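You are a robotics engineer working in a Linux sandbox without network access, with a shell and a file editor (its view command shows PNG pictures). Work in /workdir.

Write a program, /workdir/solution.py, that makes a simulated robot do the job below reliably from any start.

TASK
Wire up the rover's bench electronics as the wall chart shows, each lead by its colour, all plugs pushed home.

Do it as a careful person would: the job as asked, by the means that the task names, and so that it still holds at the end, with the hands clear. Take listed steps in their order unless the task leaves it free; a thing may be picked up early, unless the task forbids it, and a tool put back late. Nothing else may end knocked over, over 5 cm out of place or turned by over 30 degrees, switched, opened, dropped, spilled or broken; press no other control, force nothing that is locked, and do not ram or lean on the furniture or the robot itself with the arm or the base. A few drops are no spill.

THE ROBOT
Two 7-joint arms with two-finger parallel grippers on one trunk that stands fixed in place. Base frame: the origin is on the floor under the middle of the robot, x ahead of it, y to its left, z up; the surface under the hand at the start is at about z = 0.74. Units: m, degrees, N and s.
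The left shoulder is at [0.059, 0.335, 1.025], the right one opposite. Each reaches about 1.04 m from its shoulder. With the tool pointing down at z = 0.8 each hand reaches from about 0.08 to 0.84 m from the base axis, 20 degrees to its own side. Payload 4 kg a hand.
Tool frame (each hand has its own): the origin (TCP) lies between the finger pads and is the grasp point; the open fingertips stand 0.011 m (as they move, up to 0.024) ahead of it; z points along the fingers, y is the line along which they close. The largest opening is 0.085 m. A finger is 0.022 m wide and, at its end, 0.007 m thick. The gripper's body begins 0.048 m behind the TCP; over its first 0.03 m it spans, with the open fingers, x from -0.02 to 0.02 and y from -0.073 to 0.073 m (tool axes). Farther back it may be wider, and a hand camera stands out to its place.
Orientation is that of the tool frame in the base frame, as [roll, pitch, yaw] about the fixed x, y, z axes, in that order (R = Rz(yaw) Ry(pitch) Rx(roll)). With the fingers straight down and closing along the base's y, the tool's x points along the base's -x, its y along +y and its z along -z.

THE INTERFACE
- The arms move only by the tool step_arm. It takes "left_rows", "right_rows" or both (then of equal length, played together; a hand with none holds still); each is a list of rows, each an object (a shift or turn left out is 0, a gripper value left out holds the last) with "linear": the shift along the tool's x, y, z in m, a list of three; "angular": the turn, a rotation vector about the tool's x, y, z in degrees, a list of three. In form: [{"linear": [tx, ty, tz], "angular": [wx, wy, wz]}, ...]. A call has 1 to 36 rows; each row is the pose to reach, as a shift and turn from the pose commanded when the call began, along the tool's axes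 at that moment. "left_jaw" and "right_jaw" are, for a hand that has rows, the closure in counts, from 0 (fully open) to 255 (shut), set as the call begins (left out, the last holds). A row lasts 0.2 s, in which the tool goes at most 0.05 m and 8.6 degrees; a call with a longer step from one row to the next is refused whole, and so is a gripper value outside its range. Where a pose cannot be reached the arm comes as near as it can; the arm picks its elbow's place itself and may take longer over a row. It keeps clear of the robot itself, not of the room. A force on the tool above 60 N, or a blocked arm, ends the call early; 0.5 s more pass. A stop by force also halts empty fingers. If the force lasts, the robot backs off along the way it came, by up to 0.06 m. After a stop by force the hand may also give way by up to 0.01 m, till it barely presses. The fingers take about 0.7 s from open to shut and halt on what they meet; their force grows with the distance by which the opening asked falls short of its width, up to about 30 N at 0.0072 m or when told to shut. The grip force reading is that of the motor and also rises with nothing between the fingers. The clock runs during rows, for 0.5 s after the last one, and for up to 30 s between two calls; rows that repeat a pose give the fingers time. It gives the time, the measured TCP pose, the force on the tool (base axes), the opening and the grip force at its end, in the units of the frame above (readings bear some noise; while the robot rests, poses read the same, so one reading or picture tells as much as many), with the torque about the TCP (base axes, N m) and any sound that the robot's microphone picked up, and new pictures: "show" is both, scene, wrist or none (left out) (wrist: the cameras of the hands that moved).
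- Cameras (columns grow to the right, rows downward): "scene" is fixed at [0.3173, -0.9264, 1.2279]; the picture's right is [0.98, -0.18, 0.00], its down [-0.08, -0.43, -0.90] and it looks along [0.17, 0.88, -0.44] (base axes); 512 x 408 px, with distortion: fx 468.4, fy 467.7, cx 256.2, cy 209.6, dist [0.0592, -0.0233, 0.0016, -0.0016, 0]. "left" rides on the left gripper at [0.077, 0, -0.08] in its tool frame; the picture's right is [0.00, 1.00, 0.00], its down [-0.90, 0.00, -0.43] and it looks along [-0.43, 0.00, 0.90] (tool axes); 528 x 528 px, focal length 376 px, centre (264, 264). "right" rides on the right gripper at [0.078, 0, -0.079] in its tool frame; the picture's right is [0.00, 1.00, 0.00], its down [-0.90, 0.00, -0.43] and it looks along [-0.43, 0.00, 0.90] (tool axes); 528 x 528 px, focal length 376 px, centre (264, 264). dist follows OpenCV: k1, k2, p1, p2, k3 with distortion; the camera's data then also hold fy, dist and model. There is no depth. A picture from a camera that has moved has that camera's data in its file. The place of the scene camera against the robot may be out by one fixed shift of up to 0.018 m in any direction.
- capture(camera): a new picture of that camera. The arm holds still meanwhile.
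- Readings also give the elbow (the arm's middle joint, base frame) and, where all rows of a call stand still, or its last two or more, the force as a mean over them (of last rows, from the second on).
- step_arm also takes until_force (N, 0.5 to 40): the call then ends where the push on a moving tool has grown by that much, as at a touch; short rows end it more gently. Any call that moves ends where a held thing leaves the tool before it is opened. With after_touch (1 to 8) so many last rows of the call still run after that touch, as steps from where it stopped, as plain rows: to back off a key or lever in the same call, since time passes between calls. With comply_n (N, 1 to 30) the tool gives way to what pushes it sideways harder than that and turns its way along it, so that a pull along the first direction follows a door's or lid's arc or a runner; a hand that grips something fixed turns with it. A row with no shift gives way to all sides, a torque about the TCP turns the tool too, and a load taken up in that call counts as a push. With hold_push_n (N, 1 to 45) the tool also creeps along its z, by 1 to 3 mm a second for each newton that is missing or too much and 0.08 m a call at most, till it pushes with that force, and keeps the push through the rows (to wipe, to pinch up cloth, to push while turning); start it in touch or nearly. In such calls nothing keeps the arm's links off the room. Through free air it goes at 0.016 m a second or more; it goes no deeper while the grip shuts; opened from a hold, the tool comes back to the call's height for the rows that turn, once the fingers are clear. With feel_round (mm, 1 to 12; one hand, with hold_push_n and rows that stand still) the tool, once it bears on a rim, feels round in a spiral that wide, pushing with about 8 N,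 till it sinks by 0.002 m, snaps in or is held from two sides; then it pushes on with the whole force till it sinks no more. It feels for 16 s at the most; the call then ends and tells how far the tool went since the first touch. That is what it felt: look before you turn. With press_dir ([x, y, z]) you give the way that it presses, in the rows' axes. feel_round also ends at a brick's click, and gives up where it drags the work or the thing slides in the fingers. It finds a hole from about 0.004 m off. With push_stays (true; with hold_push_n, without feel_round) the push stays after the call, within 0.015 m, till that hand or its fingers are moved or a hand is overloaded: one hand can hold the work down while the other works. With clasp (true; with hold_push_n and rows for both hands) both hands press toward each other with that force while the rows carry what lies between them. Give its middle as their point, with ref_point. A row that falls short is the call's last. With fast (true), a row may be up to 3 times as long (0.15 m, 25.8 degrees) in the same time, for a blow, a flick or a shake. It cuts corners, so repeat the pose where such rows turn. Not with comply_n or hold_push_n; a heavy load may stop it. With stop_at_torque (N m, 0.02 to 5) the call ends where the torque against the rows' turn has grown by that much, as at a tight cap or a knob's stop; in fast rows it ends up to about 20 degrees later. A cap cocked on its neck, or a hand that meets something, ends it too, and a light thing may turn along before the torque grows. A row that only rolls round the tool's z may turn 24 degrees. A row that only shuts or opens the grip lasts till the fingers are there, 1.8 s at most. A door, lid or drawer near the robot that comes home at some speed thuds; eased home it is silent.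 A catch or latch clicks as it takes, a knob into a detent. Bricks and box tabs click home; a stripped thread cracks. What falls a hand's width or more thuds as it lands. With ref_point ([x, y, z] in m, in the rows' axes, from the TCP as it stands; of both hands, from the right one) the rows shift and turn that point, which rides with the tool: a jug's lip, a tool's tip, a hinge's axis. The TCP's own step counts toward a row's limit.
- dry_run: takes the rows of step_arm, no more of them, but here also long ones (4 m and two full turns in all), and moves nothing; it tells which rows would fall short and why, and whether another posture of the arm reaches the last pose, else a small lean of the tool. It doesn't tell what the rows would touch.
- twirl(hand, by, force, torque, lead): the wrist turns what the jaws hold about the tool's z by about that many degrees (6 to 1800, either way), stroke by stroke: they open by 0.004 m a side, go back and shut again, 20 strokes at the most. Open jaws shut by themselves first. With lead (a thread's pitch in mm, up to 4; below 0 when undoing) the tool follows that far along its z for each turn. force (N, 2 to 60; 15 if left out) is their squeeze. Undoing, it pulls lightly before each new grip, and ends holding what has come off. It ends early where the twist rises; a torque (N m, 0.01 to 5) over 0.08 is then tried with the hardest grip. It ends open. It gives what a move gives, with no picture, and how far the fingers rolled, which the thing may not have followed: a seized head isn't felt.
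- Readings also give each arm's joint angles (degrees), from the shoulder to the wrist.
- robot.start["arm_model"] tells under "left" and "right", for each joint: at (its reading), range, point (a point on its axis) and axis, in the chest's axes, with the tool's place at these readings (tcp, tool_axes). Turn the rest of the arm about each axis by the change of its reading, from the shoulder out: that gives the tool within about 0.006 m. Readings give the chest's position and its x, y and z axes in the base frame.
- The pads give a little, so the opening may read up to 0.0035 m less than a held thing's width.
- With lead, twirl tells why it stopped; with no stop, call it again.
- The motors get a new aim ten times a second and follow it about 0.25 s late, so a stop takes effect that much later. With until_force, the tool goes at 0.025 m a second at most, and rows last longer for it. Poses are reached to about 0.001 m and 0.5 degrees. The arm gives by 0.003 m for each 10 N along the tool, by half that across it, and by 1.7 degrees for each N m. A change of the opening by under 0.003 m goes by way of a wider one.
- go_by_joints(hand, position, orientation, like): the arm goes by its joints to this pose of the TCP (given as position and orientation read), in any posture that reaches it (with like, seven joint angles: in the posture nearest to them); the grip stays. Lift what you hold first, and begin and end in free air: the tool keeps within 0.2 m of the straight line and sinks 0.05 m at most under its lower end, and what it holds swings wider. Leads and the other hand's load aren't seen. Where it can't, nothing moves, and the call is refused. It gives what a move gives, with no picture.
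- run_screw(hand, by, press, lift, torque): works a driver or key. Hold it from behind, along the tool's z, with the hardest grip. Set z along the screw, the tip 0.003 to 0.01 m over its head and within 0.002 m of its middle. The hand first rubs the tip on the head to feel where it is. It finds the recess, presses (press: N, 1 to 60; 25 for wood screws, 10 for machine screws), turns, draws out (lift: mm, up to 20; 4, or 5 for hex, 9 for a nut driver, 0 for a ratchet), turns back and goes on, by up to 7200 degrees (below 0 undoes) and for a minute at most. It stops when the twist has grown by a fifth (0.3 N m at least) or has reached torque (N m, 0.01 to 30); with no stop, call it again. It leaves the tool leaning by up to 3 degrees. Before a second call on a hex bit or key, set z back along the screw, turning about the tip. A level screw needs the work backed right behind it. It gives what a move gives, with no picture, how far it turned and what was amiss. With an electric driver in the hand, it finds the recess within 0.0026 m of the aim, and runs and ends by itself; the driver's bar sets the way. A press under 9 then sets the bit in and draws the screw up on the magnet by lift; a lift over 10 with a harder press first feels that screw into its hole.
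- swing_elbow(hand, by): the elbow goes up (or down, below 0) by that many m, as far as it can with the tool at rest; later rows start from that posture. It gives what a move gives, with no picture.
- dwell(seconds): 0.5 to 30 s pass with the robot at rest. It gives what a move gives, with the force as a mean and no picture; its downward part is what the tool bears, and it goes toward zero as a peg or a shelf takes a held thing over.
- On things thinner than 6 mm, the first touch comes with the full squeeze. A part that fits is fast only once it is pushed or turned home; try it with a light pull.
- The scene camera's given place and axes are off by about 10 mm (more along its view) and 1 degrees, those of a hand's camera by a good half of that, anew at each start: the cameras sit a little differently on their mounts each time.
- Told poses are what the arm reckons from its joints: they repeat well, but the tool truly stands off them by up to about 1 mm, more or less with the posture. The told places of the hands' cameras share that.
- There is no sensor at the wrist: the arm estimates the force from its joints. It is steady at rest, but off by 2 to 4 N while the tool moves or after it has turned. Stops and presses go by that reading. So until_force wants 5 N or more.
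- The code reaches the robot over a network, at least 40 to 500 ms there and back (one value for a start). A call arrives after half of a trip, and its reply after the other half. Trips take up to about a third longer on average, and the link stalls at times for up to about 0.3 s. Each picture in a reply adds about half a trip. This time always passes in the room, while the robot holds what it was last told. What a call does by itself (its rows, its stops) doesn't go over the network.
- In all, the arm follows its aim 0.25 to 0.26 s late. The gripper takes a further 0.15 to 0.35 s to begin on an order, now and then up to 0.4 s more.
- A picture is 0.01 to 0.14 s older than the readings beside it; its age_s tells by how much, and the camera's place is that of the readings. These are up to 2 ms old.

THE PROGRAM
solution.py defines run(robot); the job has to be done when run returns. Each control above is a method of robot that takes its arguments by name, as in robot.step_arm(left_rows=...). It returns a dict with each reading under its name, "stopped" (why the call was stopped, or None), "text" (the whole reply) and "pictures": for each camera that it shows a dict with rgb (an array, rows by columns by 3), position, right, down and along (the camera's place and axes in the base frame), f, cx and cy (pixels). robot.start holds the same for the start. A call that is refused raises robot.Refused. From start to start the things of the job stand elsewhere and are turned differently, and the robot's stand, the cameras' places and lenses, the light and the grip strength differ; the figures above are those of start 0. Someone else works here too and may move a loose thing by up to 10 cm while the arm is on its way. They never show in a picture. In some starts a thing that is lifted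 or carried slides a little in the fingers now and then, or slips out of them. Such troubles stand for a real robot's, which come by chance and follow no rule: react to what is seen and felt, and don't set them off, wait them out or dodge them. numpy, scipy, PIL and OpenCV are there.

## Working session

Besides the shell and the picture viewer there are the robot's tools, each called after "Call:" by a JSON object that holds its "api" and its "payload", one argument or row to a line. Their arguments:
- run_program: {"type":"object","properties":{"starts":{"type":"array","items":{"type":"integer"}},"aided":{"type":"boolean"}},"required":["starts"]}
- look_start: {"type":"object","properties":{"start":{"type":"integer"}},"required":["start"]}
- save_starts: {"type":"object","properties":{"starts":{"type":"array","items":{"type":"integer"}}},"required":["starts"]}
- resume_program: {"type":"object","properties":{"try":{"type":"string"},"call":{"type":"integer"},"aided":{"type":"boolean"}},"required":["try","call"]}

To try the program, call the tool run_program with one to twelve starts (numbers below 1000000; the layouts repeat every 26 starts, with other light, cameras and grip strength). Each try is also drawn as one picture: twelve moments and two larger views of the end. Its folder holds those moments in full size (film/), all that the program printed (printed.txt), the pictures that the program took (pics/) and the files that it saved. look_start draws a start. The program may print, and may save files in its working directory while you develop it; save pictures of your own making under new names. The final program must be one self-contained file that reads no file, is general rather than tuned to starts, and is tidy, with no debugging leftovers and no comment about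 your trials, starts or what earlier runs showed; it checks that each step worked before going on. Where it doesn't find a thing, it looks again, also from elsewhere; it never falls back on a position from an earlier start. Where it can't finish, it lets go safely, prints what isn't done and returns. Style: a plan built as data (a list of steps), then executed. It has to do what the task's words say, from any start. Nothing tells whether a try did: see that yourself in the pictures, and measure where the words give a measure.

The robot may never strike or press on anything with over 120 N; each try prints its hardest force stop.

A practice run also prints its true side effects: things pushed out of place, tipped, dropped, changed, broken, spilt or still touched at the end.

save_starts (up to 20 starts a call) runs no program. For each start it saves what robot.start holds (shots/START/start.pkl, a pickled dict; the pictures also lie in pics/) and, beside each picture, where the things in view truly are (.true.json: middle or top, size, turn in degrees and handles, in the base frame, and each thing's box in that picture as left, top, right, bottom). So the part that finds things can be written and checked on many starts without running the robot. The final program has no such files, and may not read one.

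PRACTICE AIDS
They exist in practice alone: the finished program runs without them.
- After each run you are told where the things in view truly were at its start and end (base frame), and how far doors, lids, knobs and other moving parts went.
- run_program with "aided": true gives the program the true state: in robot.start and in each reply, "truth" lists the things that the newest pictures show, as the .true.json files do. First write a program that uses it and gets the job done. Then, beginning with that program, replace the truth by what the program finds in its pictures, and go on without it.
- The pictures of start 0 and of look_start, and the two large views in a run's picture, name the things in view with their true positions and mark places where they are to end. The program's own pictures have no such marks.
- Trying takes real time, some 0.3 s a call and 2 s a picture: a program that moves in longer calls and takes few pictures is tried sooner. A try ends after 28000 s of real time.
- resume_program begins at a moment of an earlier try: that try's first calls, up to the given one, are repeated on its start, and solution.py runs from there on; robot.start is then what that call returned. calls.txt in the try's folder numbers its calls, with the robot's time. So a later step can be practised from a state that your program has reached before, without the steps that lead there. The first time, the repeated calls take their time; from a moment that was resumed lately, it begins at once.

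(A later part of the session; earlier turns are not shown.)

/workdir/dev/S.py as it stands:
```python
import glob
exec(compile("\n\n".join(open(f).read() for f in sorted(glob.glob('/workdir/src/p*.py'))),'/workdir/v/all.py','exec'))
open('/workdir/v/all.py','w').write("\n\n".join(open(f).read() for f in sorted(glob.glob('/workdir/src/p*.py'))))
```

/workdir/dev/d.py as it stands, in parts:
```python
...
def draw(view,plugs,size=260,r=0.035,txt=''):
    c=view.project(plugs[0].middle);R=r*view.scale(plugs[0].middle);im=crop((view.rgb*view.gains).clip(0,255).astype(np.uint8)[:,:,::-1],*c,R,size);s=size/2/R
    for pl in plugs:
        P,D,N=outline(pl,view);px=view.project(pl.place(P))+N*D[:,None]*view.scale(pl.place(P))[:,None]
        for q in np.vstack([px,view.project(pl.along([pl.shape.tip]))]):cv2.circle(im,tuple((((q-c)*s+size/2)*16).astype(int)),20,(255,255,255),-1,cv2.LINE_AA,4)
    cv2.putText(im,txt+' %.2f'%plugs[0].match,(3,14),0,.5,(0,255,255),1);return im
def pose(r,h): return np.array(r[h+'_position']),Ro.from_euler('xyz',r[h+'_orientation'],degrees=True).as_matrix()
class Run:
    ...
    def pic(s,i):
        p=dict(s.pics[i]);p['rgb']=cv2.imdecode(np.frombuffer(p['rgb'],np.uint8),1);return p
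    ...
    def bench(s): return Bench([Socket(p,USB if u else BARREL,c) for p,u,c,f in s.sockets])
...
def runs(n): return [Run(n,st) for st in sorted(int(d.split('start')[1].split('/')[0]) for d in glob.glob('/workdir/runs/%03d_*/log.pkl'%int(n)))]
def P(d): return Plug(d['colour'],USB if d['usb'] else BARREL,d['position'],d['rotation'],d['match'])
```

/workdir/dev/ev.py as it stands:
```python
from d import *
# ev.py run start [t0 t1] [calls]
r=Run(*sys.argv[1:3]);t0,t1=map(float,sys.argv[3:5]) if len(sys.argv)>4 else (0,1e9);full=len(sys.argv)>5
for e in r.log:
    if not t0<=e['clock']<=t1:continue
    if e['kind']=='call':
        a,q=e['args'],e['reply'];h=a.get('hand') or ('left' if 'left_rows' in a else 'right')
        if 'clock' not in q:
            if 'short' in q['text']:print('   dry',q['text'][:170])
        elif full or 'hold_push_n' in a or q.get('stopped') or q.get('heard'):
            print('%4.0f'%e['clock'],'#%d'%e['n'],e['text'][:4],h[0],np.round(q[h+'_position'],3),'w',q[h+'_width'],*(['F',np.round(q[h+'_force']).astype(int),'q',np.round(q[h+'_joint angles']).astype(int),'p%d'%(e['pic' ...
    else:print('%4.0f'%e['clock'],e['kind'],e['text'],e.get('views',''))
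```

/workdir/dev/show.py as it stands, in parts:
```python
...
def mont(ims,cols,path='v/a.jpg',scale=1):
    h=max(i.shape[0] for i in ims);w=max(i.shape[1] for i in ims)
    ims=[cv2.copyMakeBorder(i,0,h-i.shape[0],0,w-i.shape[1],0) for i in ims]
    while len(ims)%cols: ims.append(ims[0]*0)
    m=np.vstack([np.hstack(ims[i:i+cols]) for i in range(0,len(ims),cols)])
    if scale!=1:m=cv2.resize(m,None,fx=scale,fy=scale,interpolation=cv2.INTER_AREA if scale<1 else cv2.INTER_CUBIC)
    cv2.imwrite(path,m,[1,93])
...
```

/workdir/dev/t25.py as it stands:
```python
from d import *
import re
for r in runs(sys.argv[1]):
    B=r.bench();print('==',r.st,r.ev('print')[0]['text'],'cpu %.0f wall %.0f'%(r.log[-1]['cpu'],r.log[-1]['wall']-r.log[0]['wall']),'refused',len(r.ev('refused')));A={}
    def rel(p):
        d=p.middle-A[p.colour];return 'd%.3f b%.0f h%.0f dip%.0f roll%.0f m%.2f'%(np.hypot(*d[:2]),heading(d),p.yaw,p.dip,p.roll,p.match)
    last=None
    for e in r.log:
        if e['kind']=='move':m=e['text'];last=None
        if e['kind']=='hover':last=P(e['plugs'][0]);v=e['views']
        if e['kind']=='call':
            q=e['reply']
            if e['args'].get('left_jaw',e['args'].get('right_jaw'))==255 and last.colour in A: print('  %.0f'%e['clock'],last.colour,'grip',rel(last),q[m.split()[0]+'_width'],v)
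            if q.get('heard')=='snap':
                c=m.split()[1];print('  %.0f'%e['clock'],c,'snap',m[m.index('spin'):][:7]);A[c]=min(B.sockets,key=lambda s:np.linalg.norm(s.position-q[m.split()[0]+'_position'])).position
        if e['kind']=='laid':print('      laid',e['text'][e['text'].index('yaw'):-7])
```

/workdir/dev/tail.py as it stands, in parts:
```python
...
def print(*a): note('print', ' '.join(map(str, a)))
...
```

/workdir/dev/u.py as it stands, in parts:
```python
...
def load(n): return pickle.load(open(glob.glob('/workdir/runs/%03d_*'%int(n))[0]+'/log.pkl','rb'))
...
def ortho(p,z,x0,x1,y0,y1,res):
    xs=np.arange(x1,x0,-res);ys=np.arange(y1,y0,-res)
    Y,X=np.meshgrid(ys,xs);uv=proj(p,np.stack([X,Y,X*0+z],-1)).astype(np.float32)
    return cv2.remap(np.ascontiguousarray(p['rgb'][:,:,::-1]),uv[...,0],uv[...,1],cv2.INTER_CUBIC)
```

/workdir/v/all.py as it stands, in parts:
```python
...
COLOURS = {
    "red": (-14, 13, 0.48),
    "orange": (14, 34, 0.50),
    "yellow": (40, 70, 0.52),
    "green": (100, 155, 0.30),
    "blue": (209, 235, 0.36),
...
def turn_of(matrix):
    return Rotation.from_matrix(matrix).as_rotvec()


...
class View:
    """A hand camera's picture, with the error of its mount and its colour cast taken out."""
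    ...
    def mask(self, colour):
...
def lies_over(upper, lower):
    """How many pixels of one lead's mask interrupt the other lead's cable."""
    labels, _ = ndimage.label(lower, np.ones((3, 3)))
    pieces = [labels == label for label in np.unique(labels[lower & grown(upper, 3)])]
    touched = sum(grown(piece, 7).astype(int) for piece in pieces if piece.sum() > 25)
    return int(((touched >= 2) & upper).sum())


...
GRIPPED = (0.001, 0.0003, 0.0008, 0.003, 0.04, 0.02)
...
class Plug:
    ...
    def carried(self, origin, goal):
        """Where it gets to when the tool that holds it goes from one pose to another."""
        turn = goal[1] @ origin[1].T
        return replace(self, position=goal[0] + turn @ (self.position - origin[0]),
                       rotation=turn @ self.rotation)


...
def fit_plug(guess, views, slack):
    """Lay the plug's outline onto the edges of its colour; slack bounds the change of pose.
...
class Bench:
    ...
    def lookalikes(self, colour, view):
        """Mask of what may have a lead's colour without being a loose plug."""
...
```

View /workdir/v/a.jpg

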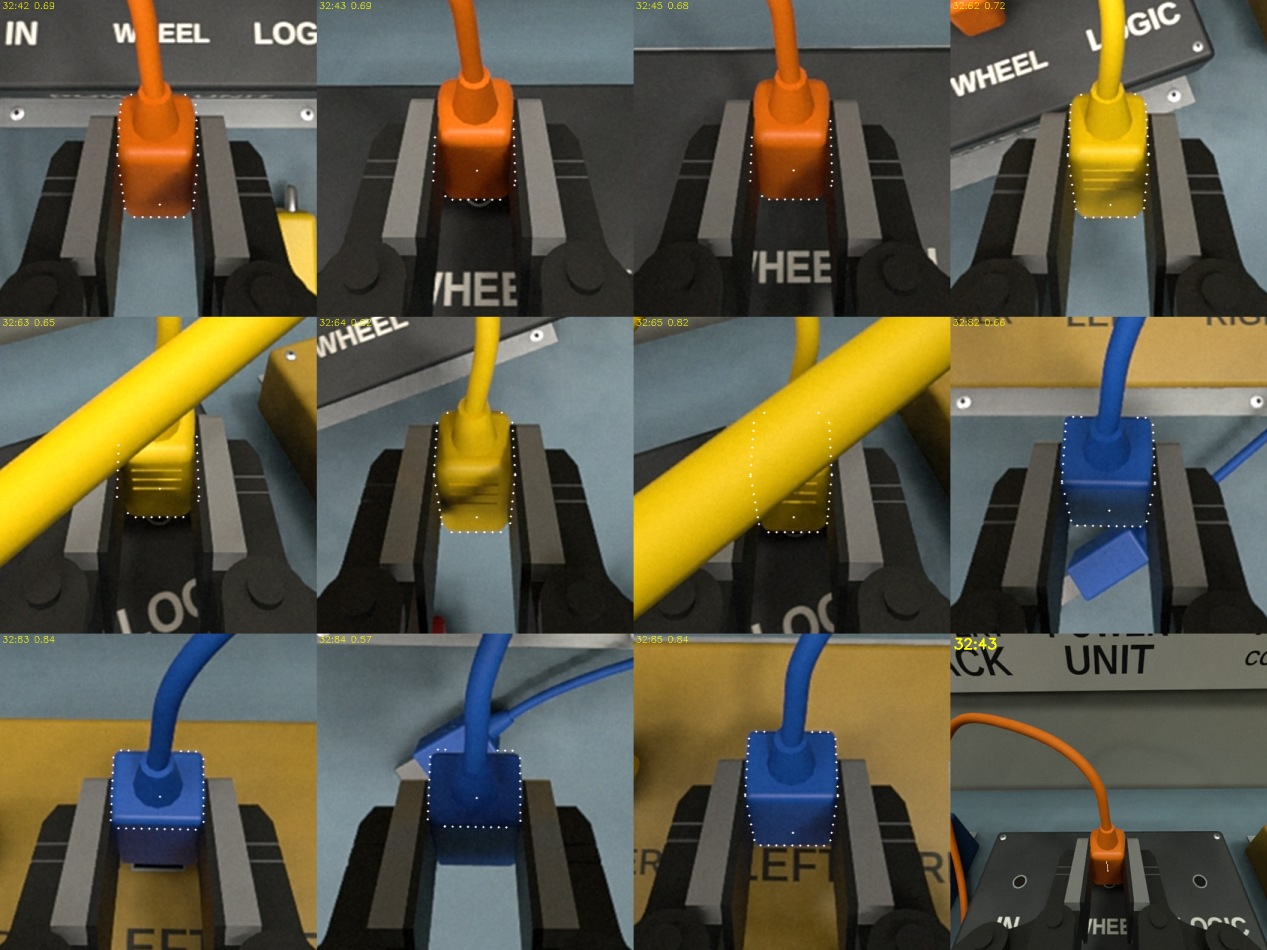

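```bash
cd /workdir && cat > dev/t28.py <<'E'
from d import *
# collect all held views: (run,start,view,expected from the grip alone,picture,cal)
out=[]
for n in map(int,sys.argv[1:]):
  for r in runs(n):
    base=None
    for e in r.log:
        if e['kind']=='call' and 'clock' in e['reply']:q=e['reply']
        if e['kind']=='move':base=None;h=e['text'].split()[0]
        if e['kind']=='held':
            if base is None:base=P(e['expected']),pose(q,h)
            ex=base[0].carried(base[1],pose(q,h));i=e['views'][0]
            out.append((n,r.st,i,dict(e['expected'],position=ex.position,rotation=ex.rotation),r.pics[i],r.cal[h],pose(q,h),q[h+'_width']))
pickle.dump(out,open('v/held.pkl','wb'));print(len(out))
E
./py dev/t28.py 12 15 16; cat > dev/t29.py <<'E'
from d import *
H=pickle.load(open('v/held.pkl','rb'))
def hv(x):
    p=dict(x[4]);p['rgb']=cv2.imdecode(np.frombuffer(p['rgb'],np.uint8),1);return View(p,*x[5])
if __name__=='__main__':
  ims=[];A=[]
  for x in H:
    v=hv(x);e=P(x[3]);r=fit_plug(e,[v],GRIPPED);s=(r.middle-e.middle)@e.rotation*1e3;t=np.degrees(turn_of(e.rotation.T@r.rotation));A.append([*s,*t,r.match])
    if abs(s).max()>1.0 or abs(t).max()>2.5 or r.match<.6:print(x[:3],e.colour,s.round(1),t.round(1),'%.2f'%r.match,x[7]);ims.append(draw(v,[r],200,.03,txt='%d:%d:%d'%x[:3]))
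  print(np.mean(A,0),np.std(A,0));mont(ims[:30],6)
E
./py dev/t29.py
```

```text
447
(12, 0, 35) purple [ 1.  -0.1 -0.2] [0.  0.  0.3] 0.79 0.016
(12, 0, 51) blue [-2.2  0.5  1.4] [0.1 1.1 0.4] 0.84 0.018
(12, 0, 56) blue [-1.2  0.5  0.8] [0.  1.6 0.3] 0.85 0.018
(12, 0, 94) orange [-1.5  0.3  0.6] [ 0.   0.1 -0.1] 0.78 0.016
(12, 0, 95) orange [-1.3  0.3  0.4] [ 0.  -0.9  0.3] 0.63 0.016
(12, 0, 116) red [-1.4  0.5  0.8] [0.1 0.9 0.1] 0.77 0.016
(12, 0, 117) red [-1.3  0.5  0.7] [0.1 0.  0.2] 0.71 0.016
(12, 0, 126) red [-1.2  0.5  0.6] [0.1 0.9 0. ] 0.77 0.016
(12, 0, 132) yellow [-1.6  0.4  0.8] [0.1 1.  0. ] 0.75 0.016
(12, 0, 133) yellow [-1.2  0.3  0.6] [ 0.  -0.3 -0.1] 0.60 0.016
(12, 0, 138) yellow [-1.9 -0.2  1. ] [-0.  -0.9 -0.6] 0.37 0.0168
(12, 0, 139) yellow [-4.6  0.   1.7] [-0.  -3.3 -0.3] 0.24 0.0168
(12, 4, 35) yellow [-0.8 -0.3  0.5] [-0.1  1.  -0.4] 0.52 0.0159
(12, 5, 72) red [ 1.6 -0.1 -0.5] [0.  0.7 0.5] 0.76 0.0161
(12, 5, 73) red [ 1.1 -0.1 -0.4] [-0.  -0.2  0.1] 0.67 0.0161
(12, 5, 79) red [ 1.  -0.6 -0.1] [-0.   1.1  0.2] 0.70 0.0161
(12, 5, 130) orange [ 1.1 -0.  -0.4] [-0.  -0.6  0. ] 0.64 0.0161
(12, 6, 80) green [ 1.1 -0.6 -0.1] [-0.  -0.3  0.4] 0.81 0.018
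(12, 6, 86) orange [ 0.2 -0.6 -0.1] [-0.1  0.4 -0.2] 0.59 0.016
(12, 9, 76) blue [ 0.2  0.6 -0.4] [-0.  -2.7 -0.6] 0.79 0.018
(12, 9, 77) blue [ 0.4  0.6 -0.4] [ 0.  -3.  -0.2] 0.79 0.018
(12, 9, 108) orange [ 1.2 -0.1 -0.3] [-0.1  1.  -0.7] 0.70 0.0164
(12, 13, 28) yellow [-1.2 -0.3  0.4] [-0.1  1.6  0. ] 0.75 0.016
(12, 13, 29) yellow [-1.3 -0.1  0.5] [-0.  -0.3 -0.3] 0.65 0.016
(12, 13, 62) red [-0.3 -0.4 -0.5] [-0.  -2.7  0.1] 0.70 0.016
(12, 13, 63) red [-0.2 -0.2 -0.6] [-0.  -3.4 -0.1] 0.70 0.016
(12, 13, 68) blue [-1.8  0.1  1.2] [0.  0.6 0.6] 0.84 0.018
(12, 13, 69) blue [-1.2 -0.3  0.6] [0.  0.1 0.7] 0.80 0.018
(15, 2, 31) blue [-0.4  0.2 -0.3] [ 0.  -5.1 -0.1] 0.61 0.018
(15, 7, 30) blue [-1.5  0.2  0.5] [-0.   0.8 -0.6] 0.83 0.0182
(15, 7, 31) blue [-1.1  0.1  0.4] [-0.   0.5 -0.2] 0.84 0.0182
(15, 13, 30) blue [-1.8 -0.4  0.4] [-0.1  0.8 -0.1] 0.84 0.018
(15, 13, 31) blue [-1.1 -0.2  0.2] [-0.   0.3  0.2] 0.80 0.018
(15, 13, 40) blue [-0.3 -0.2  0.3] [-0.   0.4  0.6] 0.20 0.0176
(15, 13, 51) blue [ 0.2 -0.2 -0.2] [-0.  -2.7  0.4] 0.79 0.018
(15, 13, 56) green [-1.8 -0.4  1.2] [-0.1  1.1  0.1] 0.82 0.018
(15, 13, 57) green [-1.4 -0.2  0.9] [-0.   0.3  0.3] 0.81 0.018
(15, 13, 71) green [ 0.5 -0.2 -0.2] [-0.  -2.9 -0.2] 0.79 0.018
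(15, 20, 31) blue [ 1.2 -0.3 -0.3] [-0.   0.2  0.3] 0.83 0.018
(15, 20, 46) green [ 1.6 -0.2 -0.6] [0.  0.  0.6] 0.78 0.018
(15, 20, 47) green [ 1.5 -0.1 -0.5] [ 0.  -0.2  0.4] 0.84 0.018
(15, 22, 42) green [-1.8  0.2  0.6] [ 0.  -2.5  0.9] 0.44 0.0184
(15, 22, 43) green [-1.5  0.4  0.6] [ 0.  -3.   0.7] 0.39 0.0184
(16, 27, 43) blue [ 0.1  0.2 -0.1] [ 0.  -2.8 -0. ] 0.79 0.018
(16, 27, 54) green [-1.1  0.5  0.5] [0.1 1.2 0.2] 0.85 0.018
(16, 28, 109) green [ 1.6 -0.1 -0.3] [-0.   1.3 -0.4] 0.88 0.0181
(16, 28, 110) green [ 1.4 -0.2 -0.3] [-0.   1.  -0.4] 0.85 0.0181
(16, 29, 108) green [ 1.1  0.8 -0.3] [ 0.1  0.1 -0.4] 0.84 0.018
(16, 29, 109) green [ 1.1  0.6 -0.3] [ 0.  -0.6 -0.2] 0.85 0.018
(16, 30, 60) orange [ 1.1  0.2 -0.3] [ 0.   0.5 -0.2] 0.67 0.0161
(16, 30, 61) orange [ 1.1  0.1 -0.4] [ 0.  -0.6  0. ] 0.66 0.0161
(16, 31, 109) green [ 0.6 -0.5 -0.2] [-0.  -2.5  0.3] 0.82 0.0181
(16, 32, 43) orange [-0.1 -0.   0. ] [-0.   0.2 -0.5] 0.56 0.0161
(16, 32, 63) yellow [ 0.1 -0.2  0.1] [ 0.  -0.4  0.7] 0.45 0.0161
(16, 32, 65) yellow [-0.7  0.1  0.1] [-0.  -1.2 -0.2] 0.22 0.0161
(16, 32, 83) blue [-0.4 -0.2 -0.3] [-0.  -4.7  0.4] 0.68 0.0179
(16, 34, 93) blue [ 1.1  0.6 -0. ] [ 0.   1.  -0.5] 0.75 0.0179
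(16, 35, 36) yellow [-1.5 -0.1  0.7] [-0.   0.  -0.7] 0.72 0.0158
(16, 35, 78) blue [-1.2 -0.6  0.7] [-0.   0.8 -0.4] 0.79 0.0184
(16, 35, 79) blue [-1.2 -0.5  0.7] [-0. -0.  0.] 0.82 0.018
(16, 35, 94) green [-1.  -0.3  0.6] [-0.   0.7 -0.4] 0.83 0.018
[0.1572 0.0109 0.0266 0.0013 0.0132 0.0433 0.7588] [0.6316 0.3717 0.2928 0.0392 0.9982 0.3458 0.0886]
```

View /workdir/v/a.jpg

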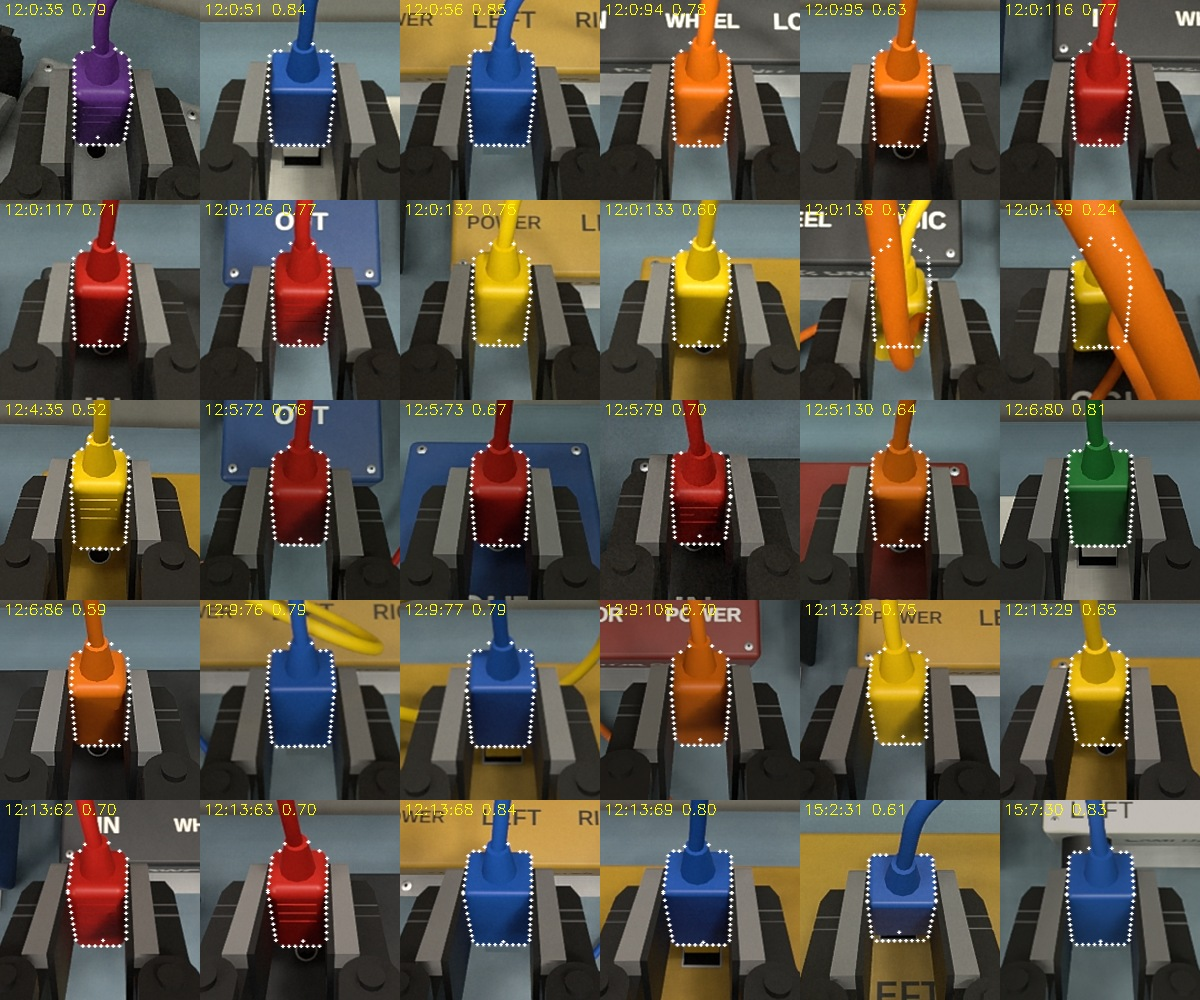

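```bash
cd /workdir && ./py dev/t25.py 16 | grep -v snap | cut -c1-90 | awk '/^==/{print;next} /laid/{printf " -> %s %s\n",$3,$7;next} {printf "\n%s",$0}' | grep -v '^$' | sed -E 's/ grip//; s/ m0\.[0-9]+//'
```

```text
== 27 All plugs are home. cpu 44 wall 1016 refused 0
  112 purple d0.171 b-176 h158 dip0 roll0 0.016 [35]
  199 blue d0.196 b153 h-179 dip0 roll0 0.018 [47]
  280 green d0.208 b-166 h170 dip2 roll-90 0.0148 [59] -> 160 55
  307 green d0.198 b-178 h146 dip-0 roll0 0.018 [63]
  398 orange d0.118 b174 h130 dip8 roll0 0.016 [75]
  491 red d0.173 b-148 h-177 dip16 roll1 0.016 [87]
  572 yellow d0.112 b171 h119 dip8 roll-1 0.016 [99]== 28 plug in end 2 of the green lead: the green plug keeps lying awkwardly cpu 55 wall 12
  118 yellow d0.139 b171 h-146 dip10 roll1 0.016 [35]
  226 purple d0.148 b171 h-149 dip11 roll1 0.016 [47]
  313 orange d0.184 b-176 h154 dip-0 roll0 0.016 [59]
  398 red d0.091 b-157 h168 dip-0 roll0 0.0164 [71]
  526 blue d0.151 b172 h135 dip0 roll90 0.0153 [83] -> 140 55
  557 blue d0.179 b163 h124 dip0 roll-0 0.0181 [87]
  658 green d0.158 b-175 h-140 dip-1 roll-90 0.0148 [99] -> -140 -55
  687 green d0.158 b-175 h-128 dip0 roll-90 0.0153 [103] -> -140 -55
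  721 green d0.165 b-171 h-129 dip-0 roll20 0.0181 [108]
  792 orange d0.121 b132 h-129 dip38 roll-43 0.0224 [120]
  812 orange d0.121 b132 h-128 dip37 roll-43 0.0228 [124]
  834 orange d0.120 b132 h-127 dip37 roll-43 0.0228 [128]
  854 orange d0.119 b132 h-127 dip37 roll-41 0.0224 [132]
  875 orange d0.118 b132 h-127 dip38 roll-40 0.0228 [136]== 29 All plugs are home. cpu 50 wall 1039 refused 0
  85 yellow d0.143 b174 h-148 dip12 roll-0 0.0161 [35]
  168 purple d0.104 b151 h107 dip-0 roll-0 0.0161 [47] -> 120 0
  197 purple d0.198 b137 h122 dip-0 roll0 0.0161 [51]
  276 red d0.154 b-165 h157 dip14 roll-1 0.0161 [63]
  361 orange d0.177 b178 h148 dip-0 roll-0 0.0161 [75]
  450 blue d0.129 b175 h129 dip2 roll90 0.0151 [87] -> 160 55
  475 blue d0.225 b180 h149 dip-0 roll-0 0.018 [91]
  555 green d0.186 b171 h-159 dip-0 roll90 0.0149 [103] -> -160 -55
  584 green d0.183 b178 h-145 dip-0 roll0 0.018 [107]== 30 All plugs are home. cpu 50 wall 1052 refused 0
  91 yellow d0.110 b162 h-148 dip23 roll3 0.0161 [35]
  171 red d0.124 b-179 h145 dip-0 roll-0 0.0161 [47]
  272 orange d0.208 b150 h177 dip4 roll0 0.0161 [59]
  367 purple d0.131 b-145 h120 dip-0 roll-0 0.0161 [71]
  467 blue d0.172 b155 h-171 dip16 roll-90 0.0147 [83] -> -160 -55
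  492 blue d0.204 b179 h-149 dip0 roll-0 0.0179 [87]
  580 green d0.153 b-136 h131 dip0 roll0 0.0179 [99]== 31 plug in end 2 of the green lead: the green plug keeps lying awkwardly cpu 46 wall 11
  111 yellow d0.158 b169 h134 dip-0 roll0 0.016 [35]
  196 purple d0.117 b172 h121 dip-0 roll-0 0.016 [47]
  272 red d0.143 b-177 h145 dip8 roll-0 0.016 [59]
  346 orange d0.119 b174 h136 dip-0 roll-0 0.016 [71]
  435 blue d0.140 b178 h135 dip-0 roll90 0.0153 [83] -> 160 55
  460 blue d0.201 b-178 h147 dip0 roll0 0.0181 [87]
  555 green d0.154 b179 h154 dip-1 roll-90 0.0148 [99] -> 140 55
  588 green d0.161 b170 h124 dip-1 roll90 0.0153 [103] -> 140 55
  614 green d0.162 b164 h124 dip1 roll-8 0.0181 [107]== 32 plug in end 2 of the green lead: stopped in row 7 (right hand): the held thing left 
  124 purple d0.175 b173 h-153 dip0 roll0 0.0161 [35]
  281 orange d0.170 b155 h-176 dip-0 roll0 0.0161 [49]
  365 yellow d0.100 b-176 h-110 dip-0 roll0 0.0161 [61]
  474 red d0.176 b-160 h-132 dip-0 roll0 0.0161 [75]
  618 blue d0.100 b176 h125 dip5 roll1 0.0179 [89]
  700 green d0.163 b-156 h166 dip0 roll0 0.0179 [101]
  725 green d0.162 b-156 h164 dip0 roll0 0.0179 [105]== 33 All plugs are home. cpu 46 wall 1043 refused 1
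  112 purple d0.128 b164 h123 dip0 roll-0 0.0161 [35]
  194 red d0.106 b-176 h143 dip11 roll-0 0.0161 [47]
  274 orange d0.127 b172 h120 dip0 roll-0 0.0161 [59]
  371 blue d0.218 b148 h169 dip7 roll90 0.0151 [71] -> -160 -55
  406 blue d0.187 b175 h-147 dip2 roll0 0.018 [75]
  490 yellow d0.120 b168 h-144 dip21 roll0 0.0161 [87]
  588 green d0.161 b-150 h175 dip9 roll0 0.018 [99]== 34 plug in end 2 of the blue lead: something is in the way beside the blue plug cpu 47 
  92 yellow d0.159 b177 h138 dip-0 roll0 0.016 [35]
  176 purple d0.147 b167 h-151 dip8 roll0 0.016 [47]
  253 orange d0.204 b-164 h147 dip0 roll-0 0.016 [59]
  333 red d0.103 b-177 h138 dip14 roll1 0.016 [71]
  447 blue d0.117 b-162 h-100 dip-1 roll90 0.0151 [87] -> -160 -55
  472 blue d0.258 b-175 h-160 dip-1 roll4 0.0179 [91]
  537 green d0.158 b166 h-141 dip5 roll1 0.0179 [103]== 35 All plugs are home. cpu 46 wall 1023 refused 0
  124 yellow d0.153 b175 h137 dip-0 roll-0 0.0158 [35]
  207 purple d0.144 b158 h-156 dip20 roll1 0.0158 [47]
  295 red d0.165 b-162 h164 dip13 roll-0 0.0158 [59]
  385 orange d0.141 b170 h126 dip-0 roll-0 0.0158 [71]
  482 blue d0.203 b158 h-177 dip7 roll90 0.0151 [83] -> -140 -55
  511 blue d0.247 b-159 h-135 dip12 roll1 0.018 [87]
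  603 green d0.179 b176 h-152 dip0 roll90 0.0151 [99] -> -160 -55
  632 green d0.187 b176 h-146 dip-0 roll-0 0.018 [103]== 36 All plugs are home. cpu 48 wall 981 refused 0
  93 yellow d0.117 b164 h-145 dip21 roll1 0.0161 [35]
  183 purple d0.155 b175 h147 dip0 roll-0 0.0161 [47]
  259 red d0.121 b-161 h155 dip23 roll-1 0.0161 [59]
  330 orange d0.217 b149 h172 dip-0 roll-0 0.0161 [71]
  422 blue d0.117 b148 h-160 dip24 roll54 0.0224 [83] -> -140 -55
  454 blue d0.254 b-157 h-135 dip5 roll1 0.018 [87]
  538 green d0.161 b179 h-146 dip-0 roll-90 0.0147 [99] -> -140 -55
  561 green d0.184 b-162 h-127 dip0 roll0 0.018 [103]
```

```bash
cd /workdir && cat > dev/t30.py <<'E'
from d import *
ims=[]
for r in runs(sys.argv[1]):
    B=r.bench();I=[i for i,p in enumerate(r.pics) if p['camera']!='scene' and 8<=p['call']<=11];C=Counter();N=Counter()
    for i in I:
        view=r.view(i);masks = {colour: view.mask(colour) & ~B.lookalikes(colour, view) for colour in COLOURS}
        for u,l in permutations(COLOURS,2):k=lies_over(masks[u],masks[l]);C[u[0]+l[0]]+=k;N[u[0]+l[0]]+=k>0
    print(r.st,''.join(c[0] for c in r.order),{k:(v,N[k]) for k,v in C.items() if v})
    if r.st in(27,28,32):ims+=[ortho(r.pic(I[k]),.743,.3,.72,B.y-.35+s,B.y+.35+s,.0012) for k,s in((2,.17),(5,-.17))]
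mont(ims,2)
E
./py dev/t30.py 16; ./py dev/ev.py 16 34 405 450 1 | cut -c1-200 | sed -E 's/ q \[[^]]*\]//' | grep -v go_b
```

```text
27 pbgory {'ry': (226, 5), 'or': (24, 1), 'oy': (96, 5), 'yr': (38, 1), 'yo': (2, 1), 'go': (33, 1), 'by': (86, 4)}
28 yporbg {'or': (1, 1)}
29 yprobg {}
30 yropbg {'rp': (18, 4), 'op': (172, 4)}
31 yprobg {}
32 poyrbg {'ry': (19, 1), 'oy': (17, 1), 'yr': (81, 4)}
33 probyg {'by': (203, 4)}
34 yporbg {'or': (286, 4), 'gb': (179, 3), 'bg': (199, 4)}
35 yprobg {'yb': (145, 3)}
36 yprobg {}
 406 #182 step r [ 0.495 -0.3    0.996] w 0.0851 F [ 7  0 -2] p81  
 408 found blue [ 0.621 -0.43   0.751] yaw -99 dip 2 roll -90 m 0.97 [80, 81]
 408 move right blue [ 0.621 -0.43   0.751] yaw -99 dip 2 roll -90 m 0.97 -> Plug [ 0.435 -0.422  0.753] slant 0 yaw 0 spin 0 open 0.032 flip 0 back 0.005 by swing_to 
 422 #185 step r [ 0.621 -0.429  0.878] w 0.0325 F [ 6  1 -3] p82  
 424 #186 step r [ 0.622 -0.429  0.81 ] w 0.0325 F [ 5  2 -3] p83  
 426 hover blue [ 0.622 -0.429  0.749] yaw -100 dip -0 roll 90 m 0.96 cable True [83]
 426 #188 step r [ 0.621 -0.429  0.789] w 0.0325 F [ 6  1 -2] p83  
 428 #189 step r [ 0.622 -0.428  0.773] w 0.0325 F [-1  1  0] p83  the force on the tool changed by as muc 
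 429 print plug in end 2 of the blue lead: something is in the way beside the blue plug 
 429 #190 step r [ 0.622 -0.428  0.773] w 0.0325 F [-1  1  0] p83  
 430 #191 step r [ 0.621 -0.429  0.999] w 0.0325 F [1 1 0] p83  
 433 #192 step r [ 0.596 -0.458  1.01 ] w 0.0325 F [0 2 0] p83  
 434 #193 step r [ 0.595 -0.46   1.011] w 0.0848 F [-1  1  0] p84  
 436 #194 step r [ 0.596 -0.339  1.01 ] w 0.0848 F [2 0 0] p85  
 438 found blue [ 0.622 -0.431  0.75 ] yaw -100 dip -7 roll 90 m 0.96 [84, 85]
 438 move right blue [ 0.622 -0.431  0.75 ] yaw -100 dip -7 roll 90 m 0.96 -> Plug [ 0.435 -0.422  0.753] slant 0 yaw 0 spin 0 open 0.032 flip 0 back 0.005 by follow 
 438 #195 step r [ 0.623 -0.428  1.   ] w 0.0848 F [-1  1  1] p85  
 441 #196 step r [ 0.622 -0.429  0.876] w 0.0319 F [-1  2 -1] p86  
 443 #197 step r [ 0.623 -0.43   0.811] w 0.0319 F [1 0 1] p87  
 444 hover blue [ 0.622 -0.431  0.749] yaw -100 dip -1 roll 90 m 0.96 cable True [87]
 444 #199 step r [ 0.623 -0.43   0.788] w 0.0319 F [0 0 1] p87  
 446 #200 step r [ 0.623 -0.429  0.77 ] w 0.0319 F [0 1 4] p87  
 447 #201 step r [ 0.622 -0.43   0.77 ] w 0.0151 F [0 0 2] p87  
 448 #202 step r [ 0.456 -0.431  0.821] w 0.0148 F [ 2  2 -1] p87  
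```

```bash
cd /workdir && ./py dev/t30.py 16 >/dev/null
```

```text
(no output)
```

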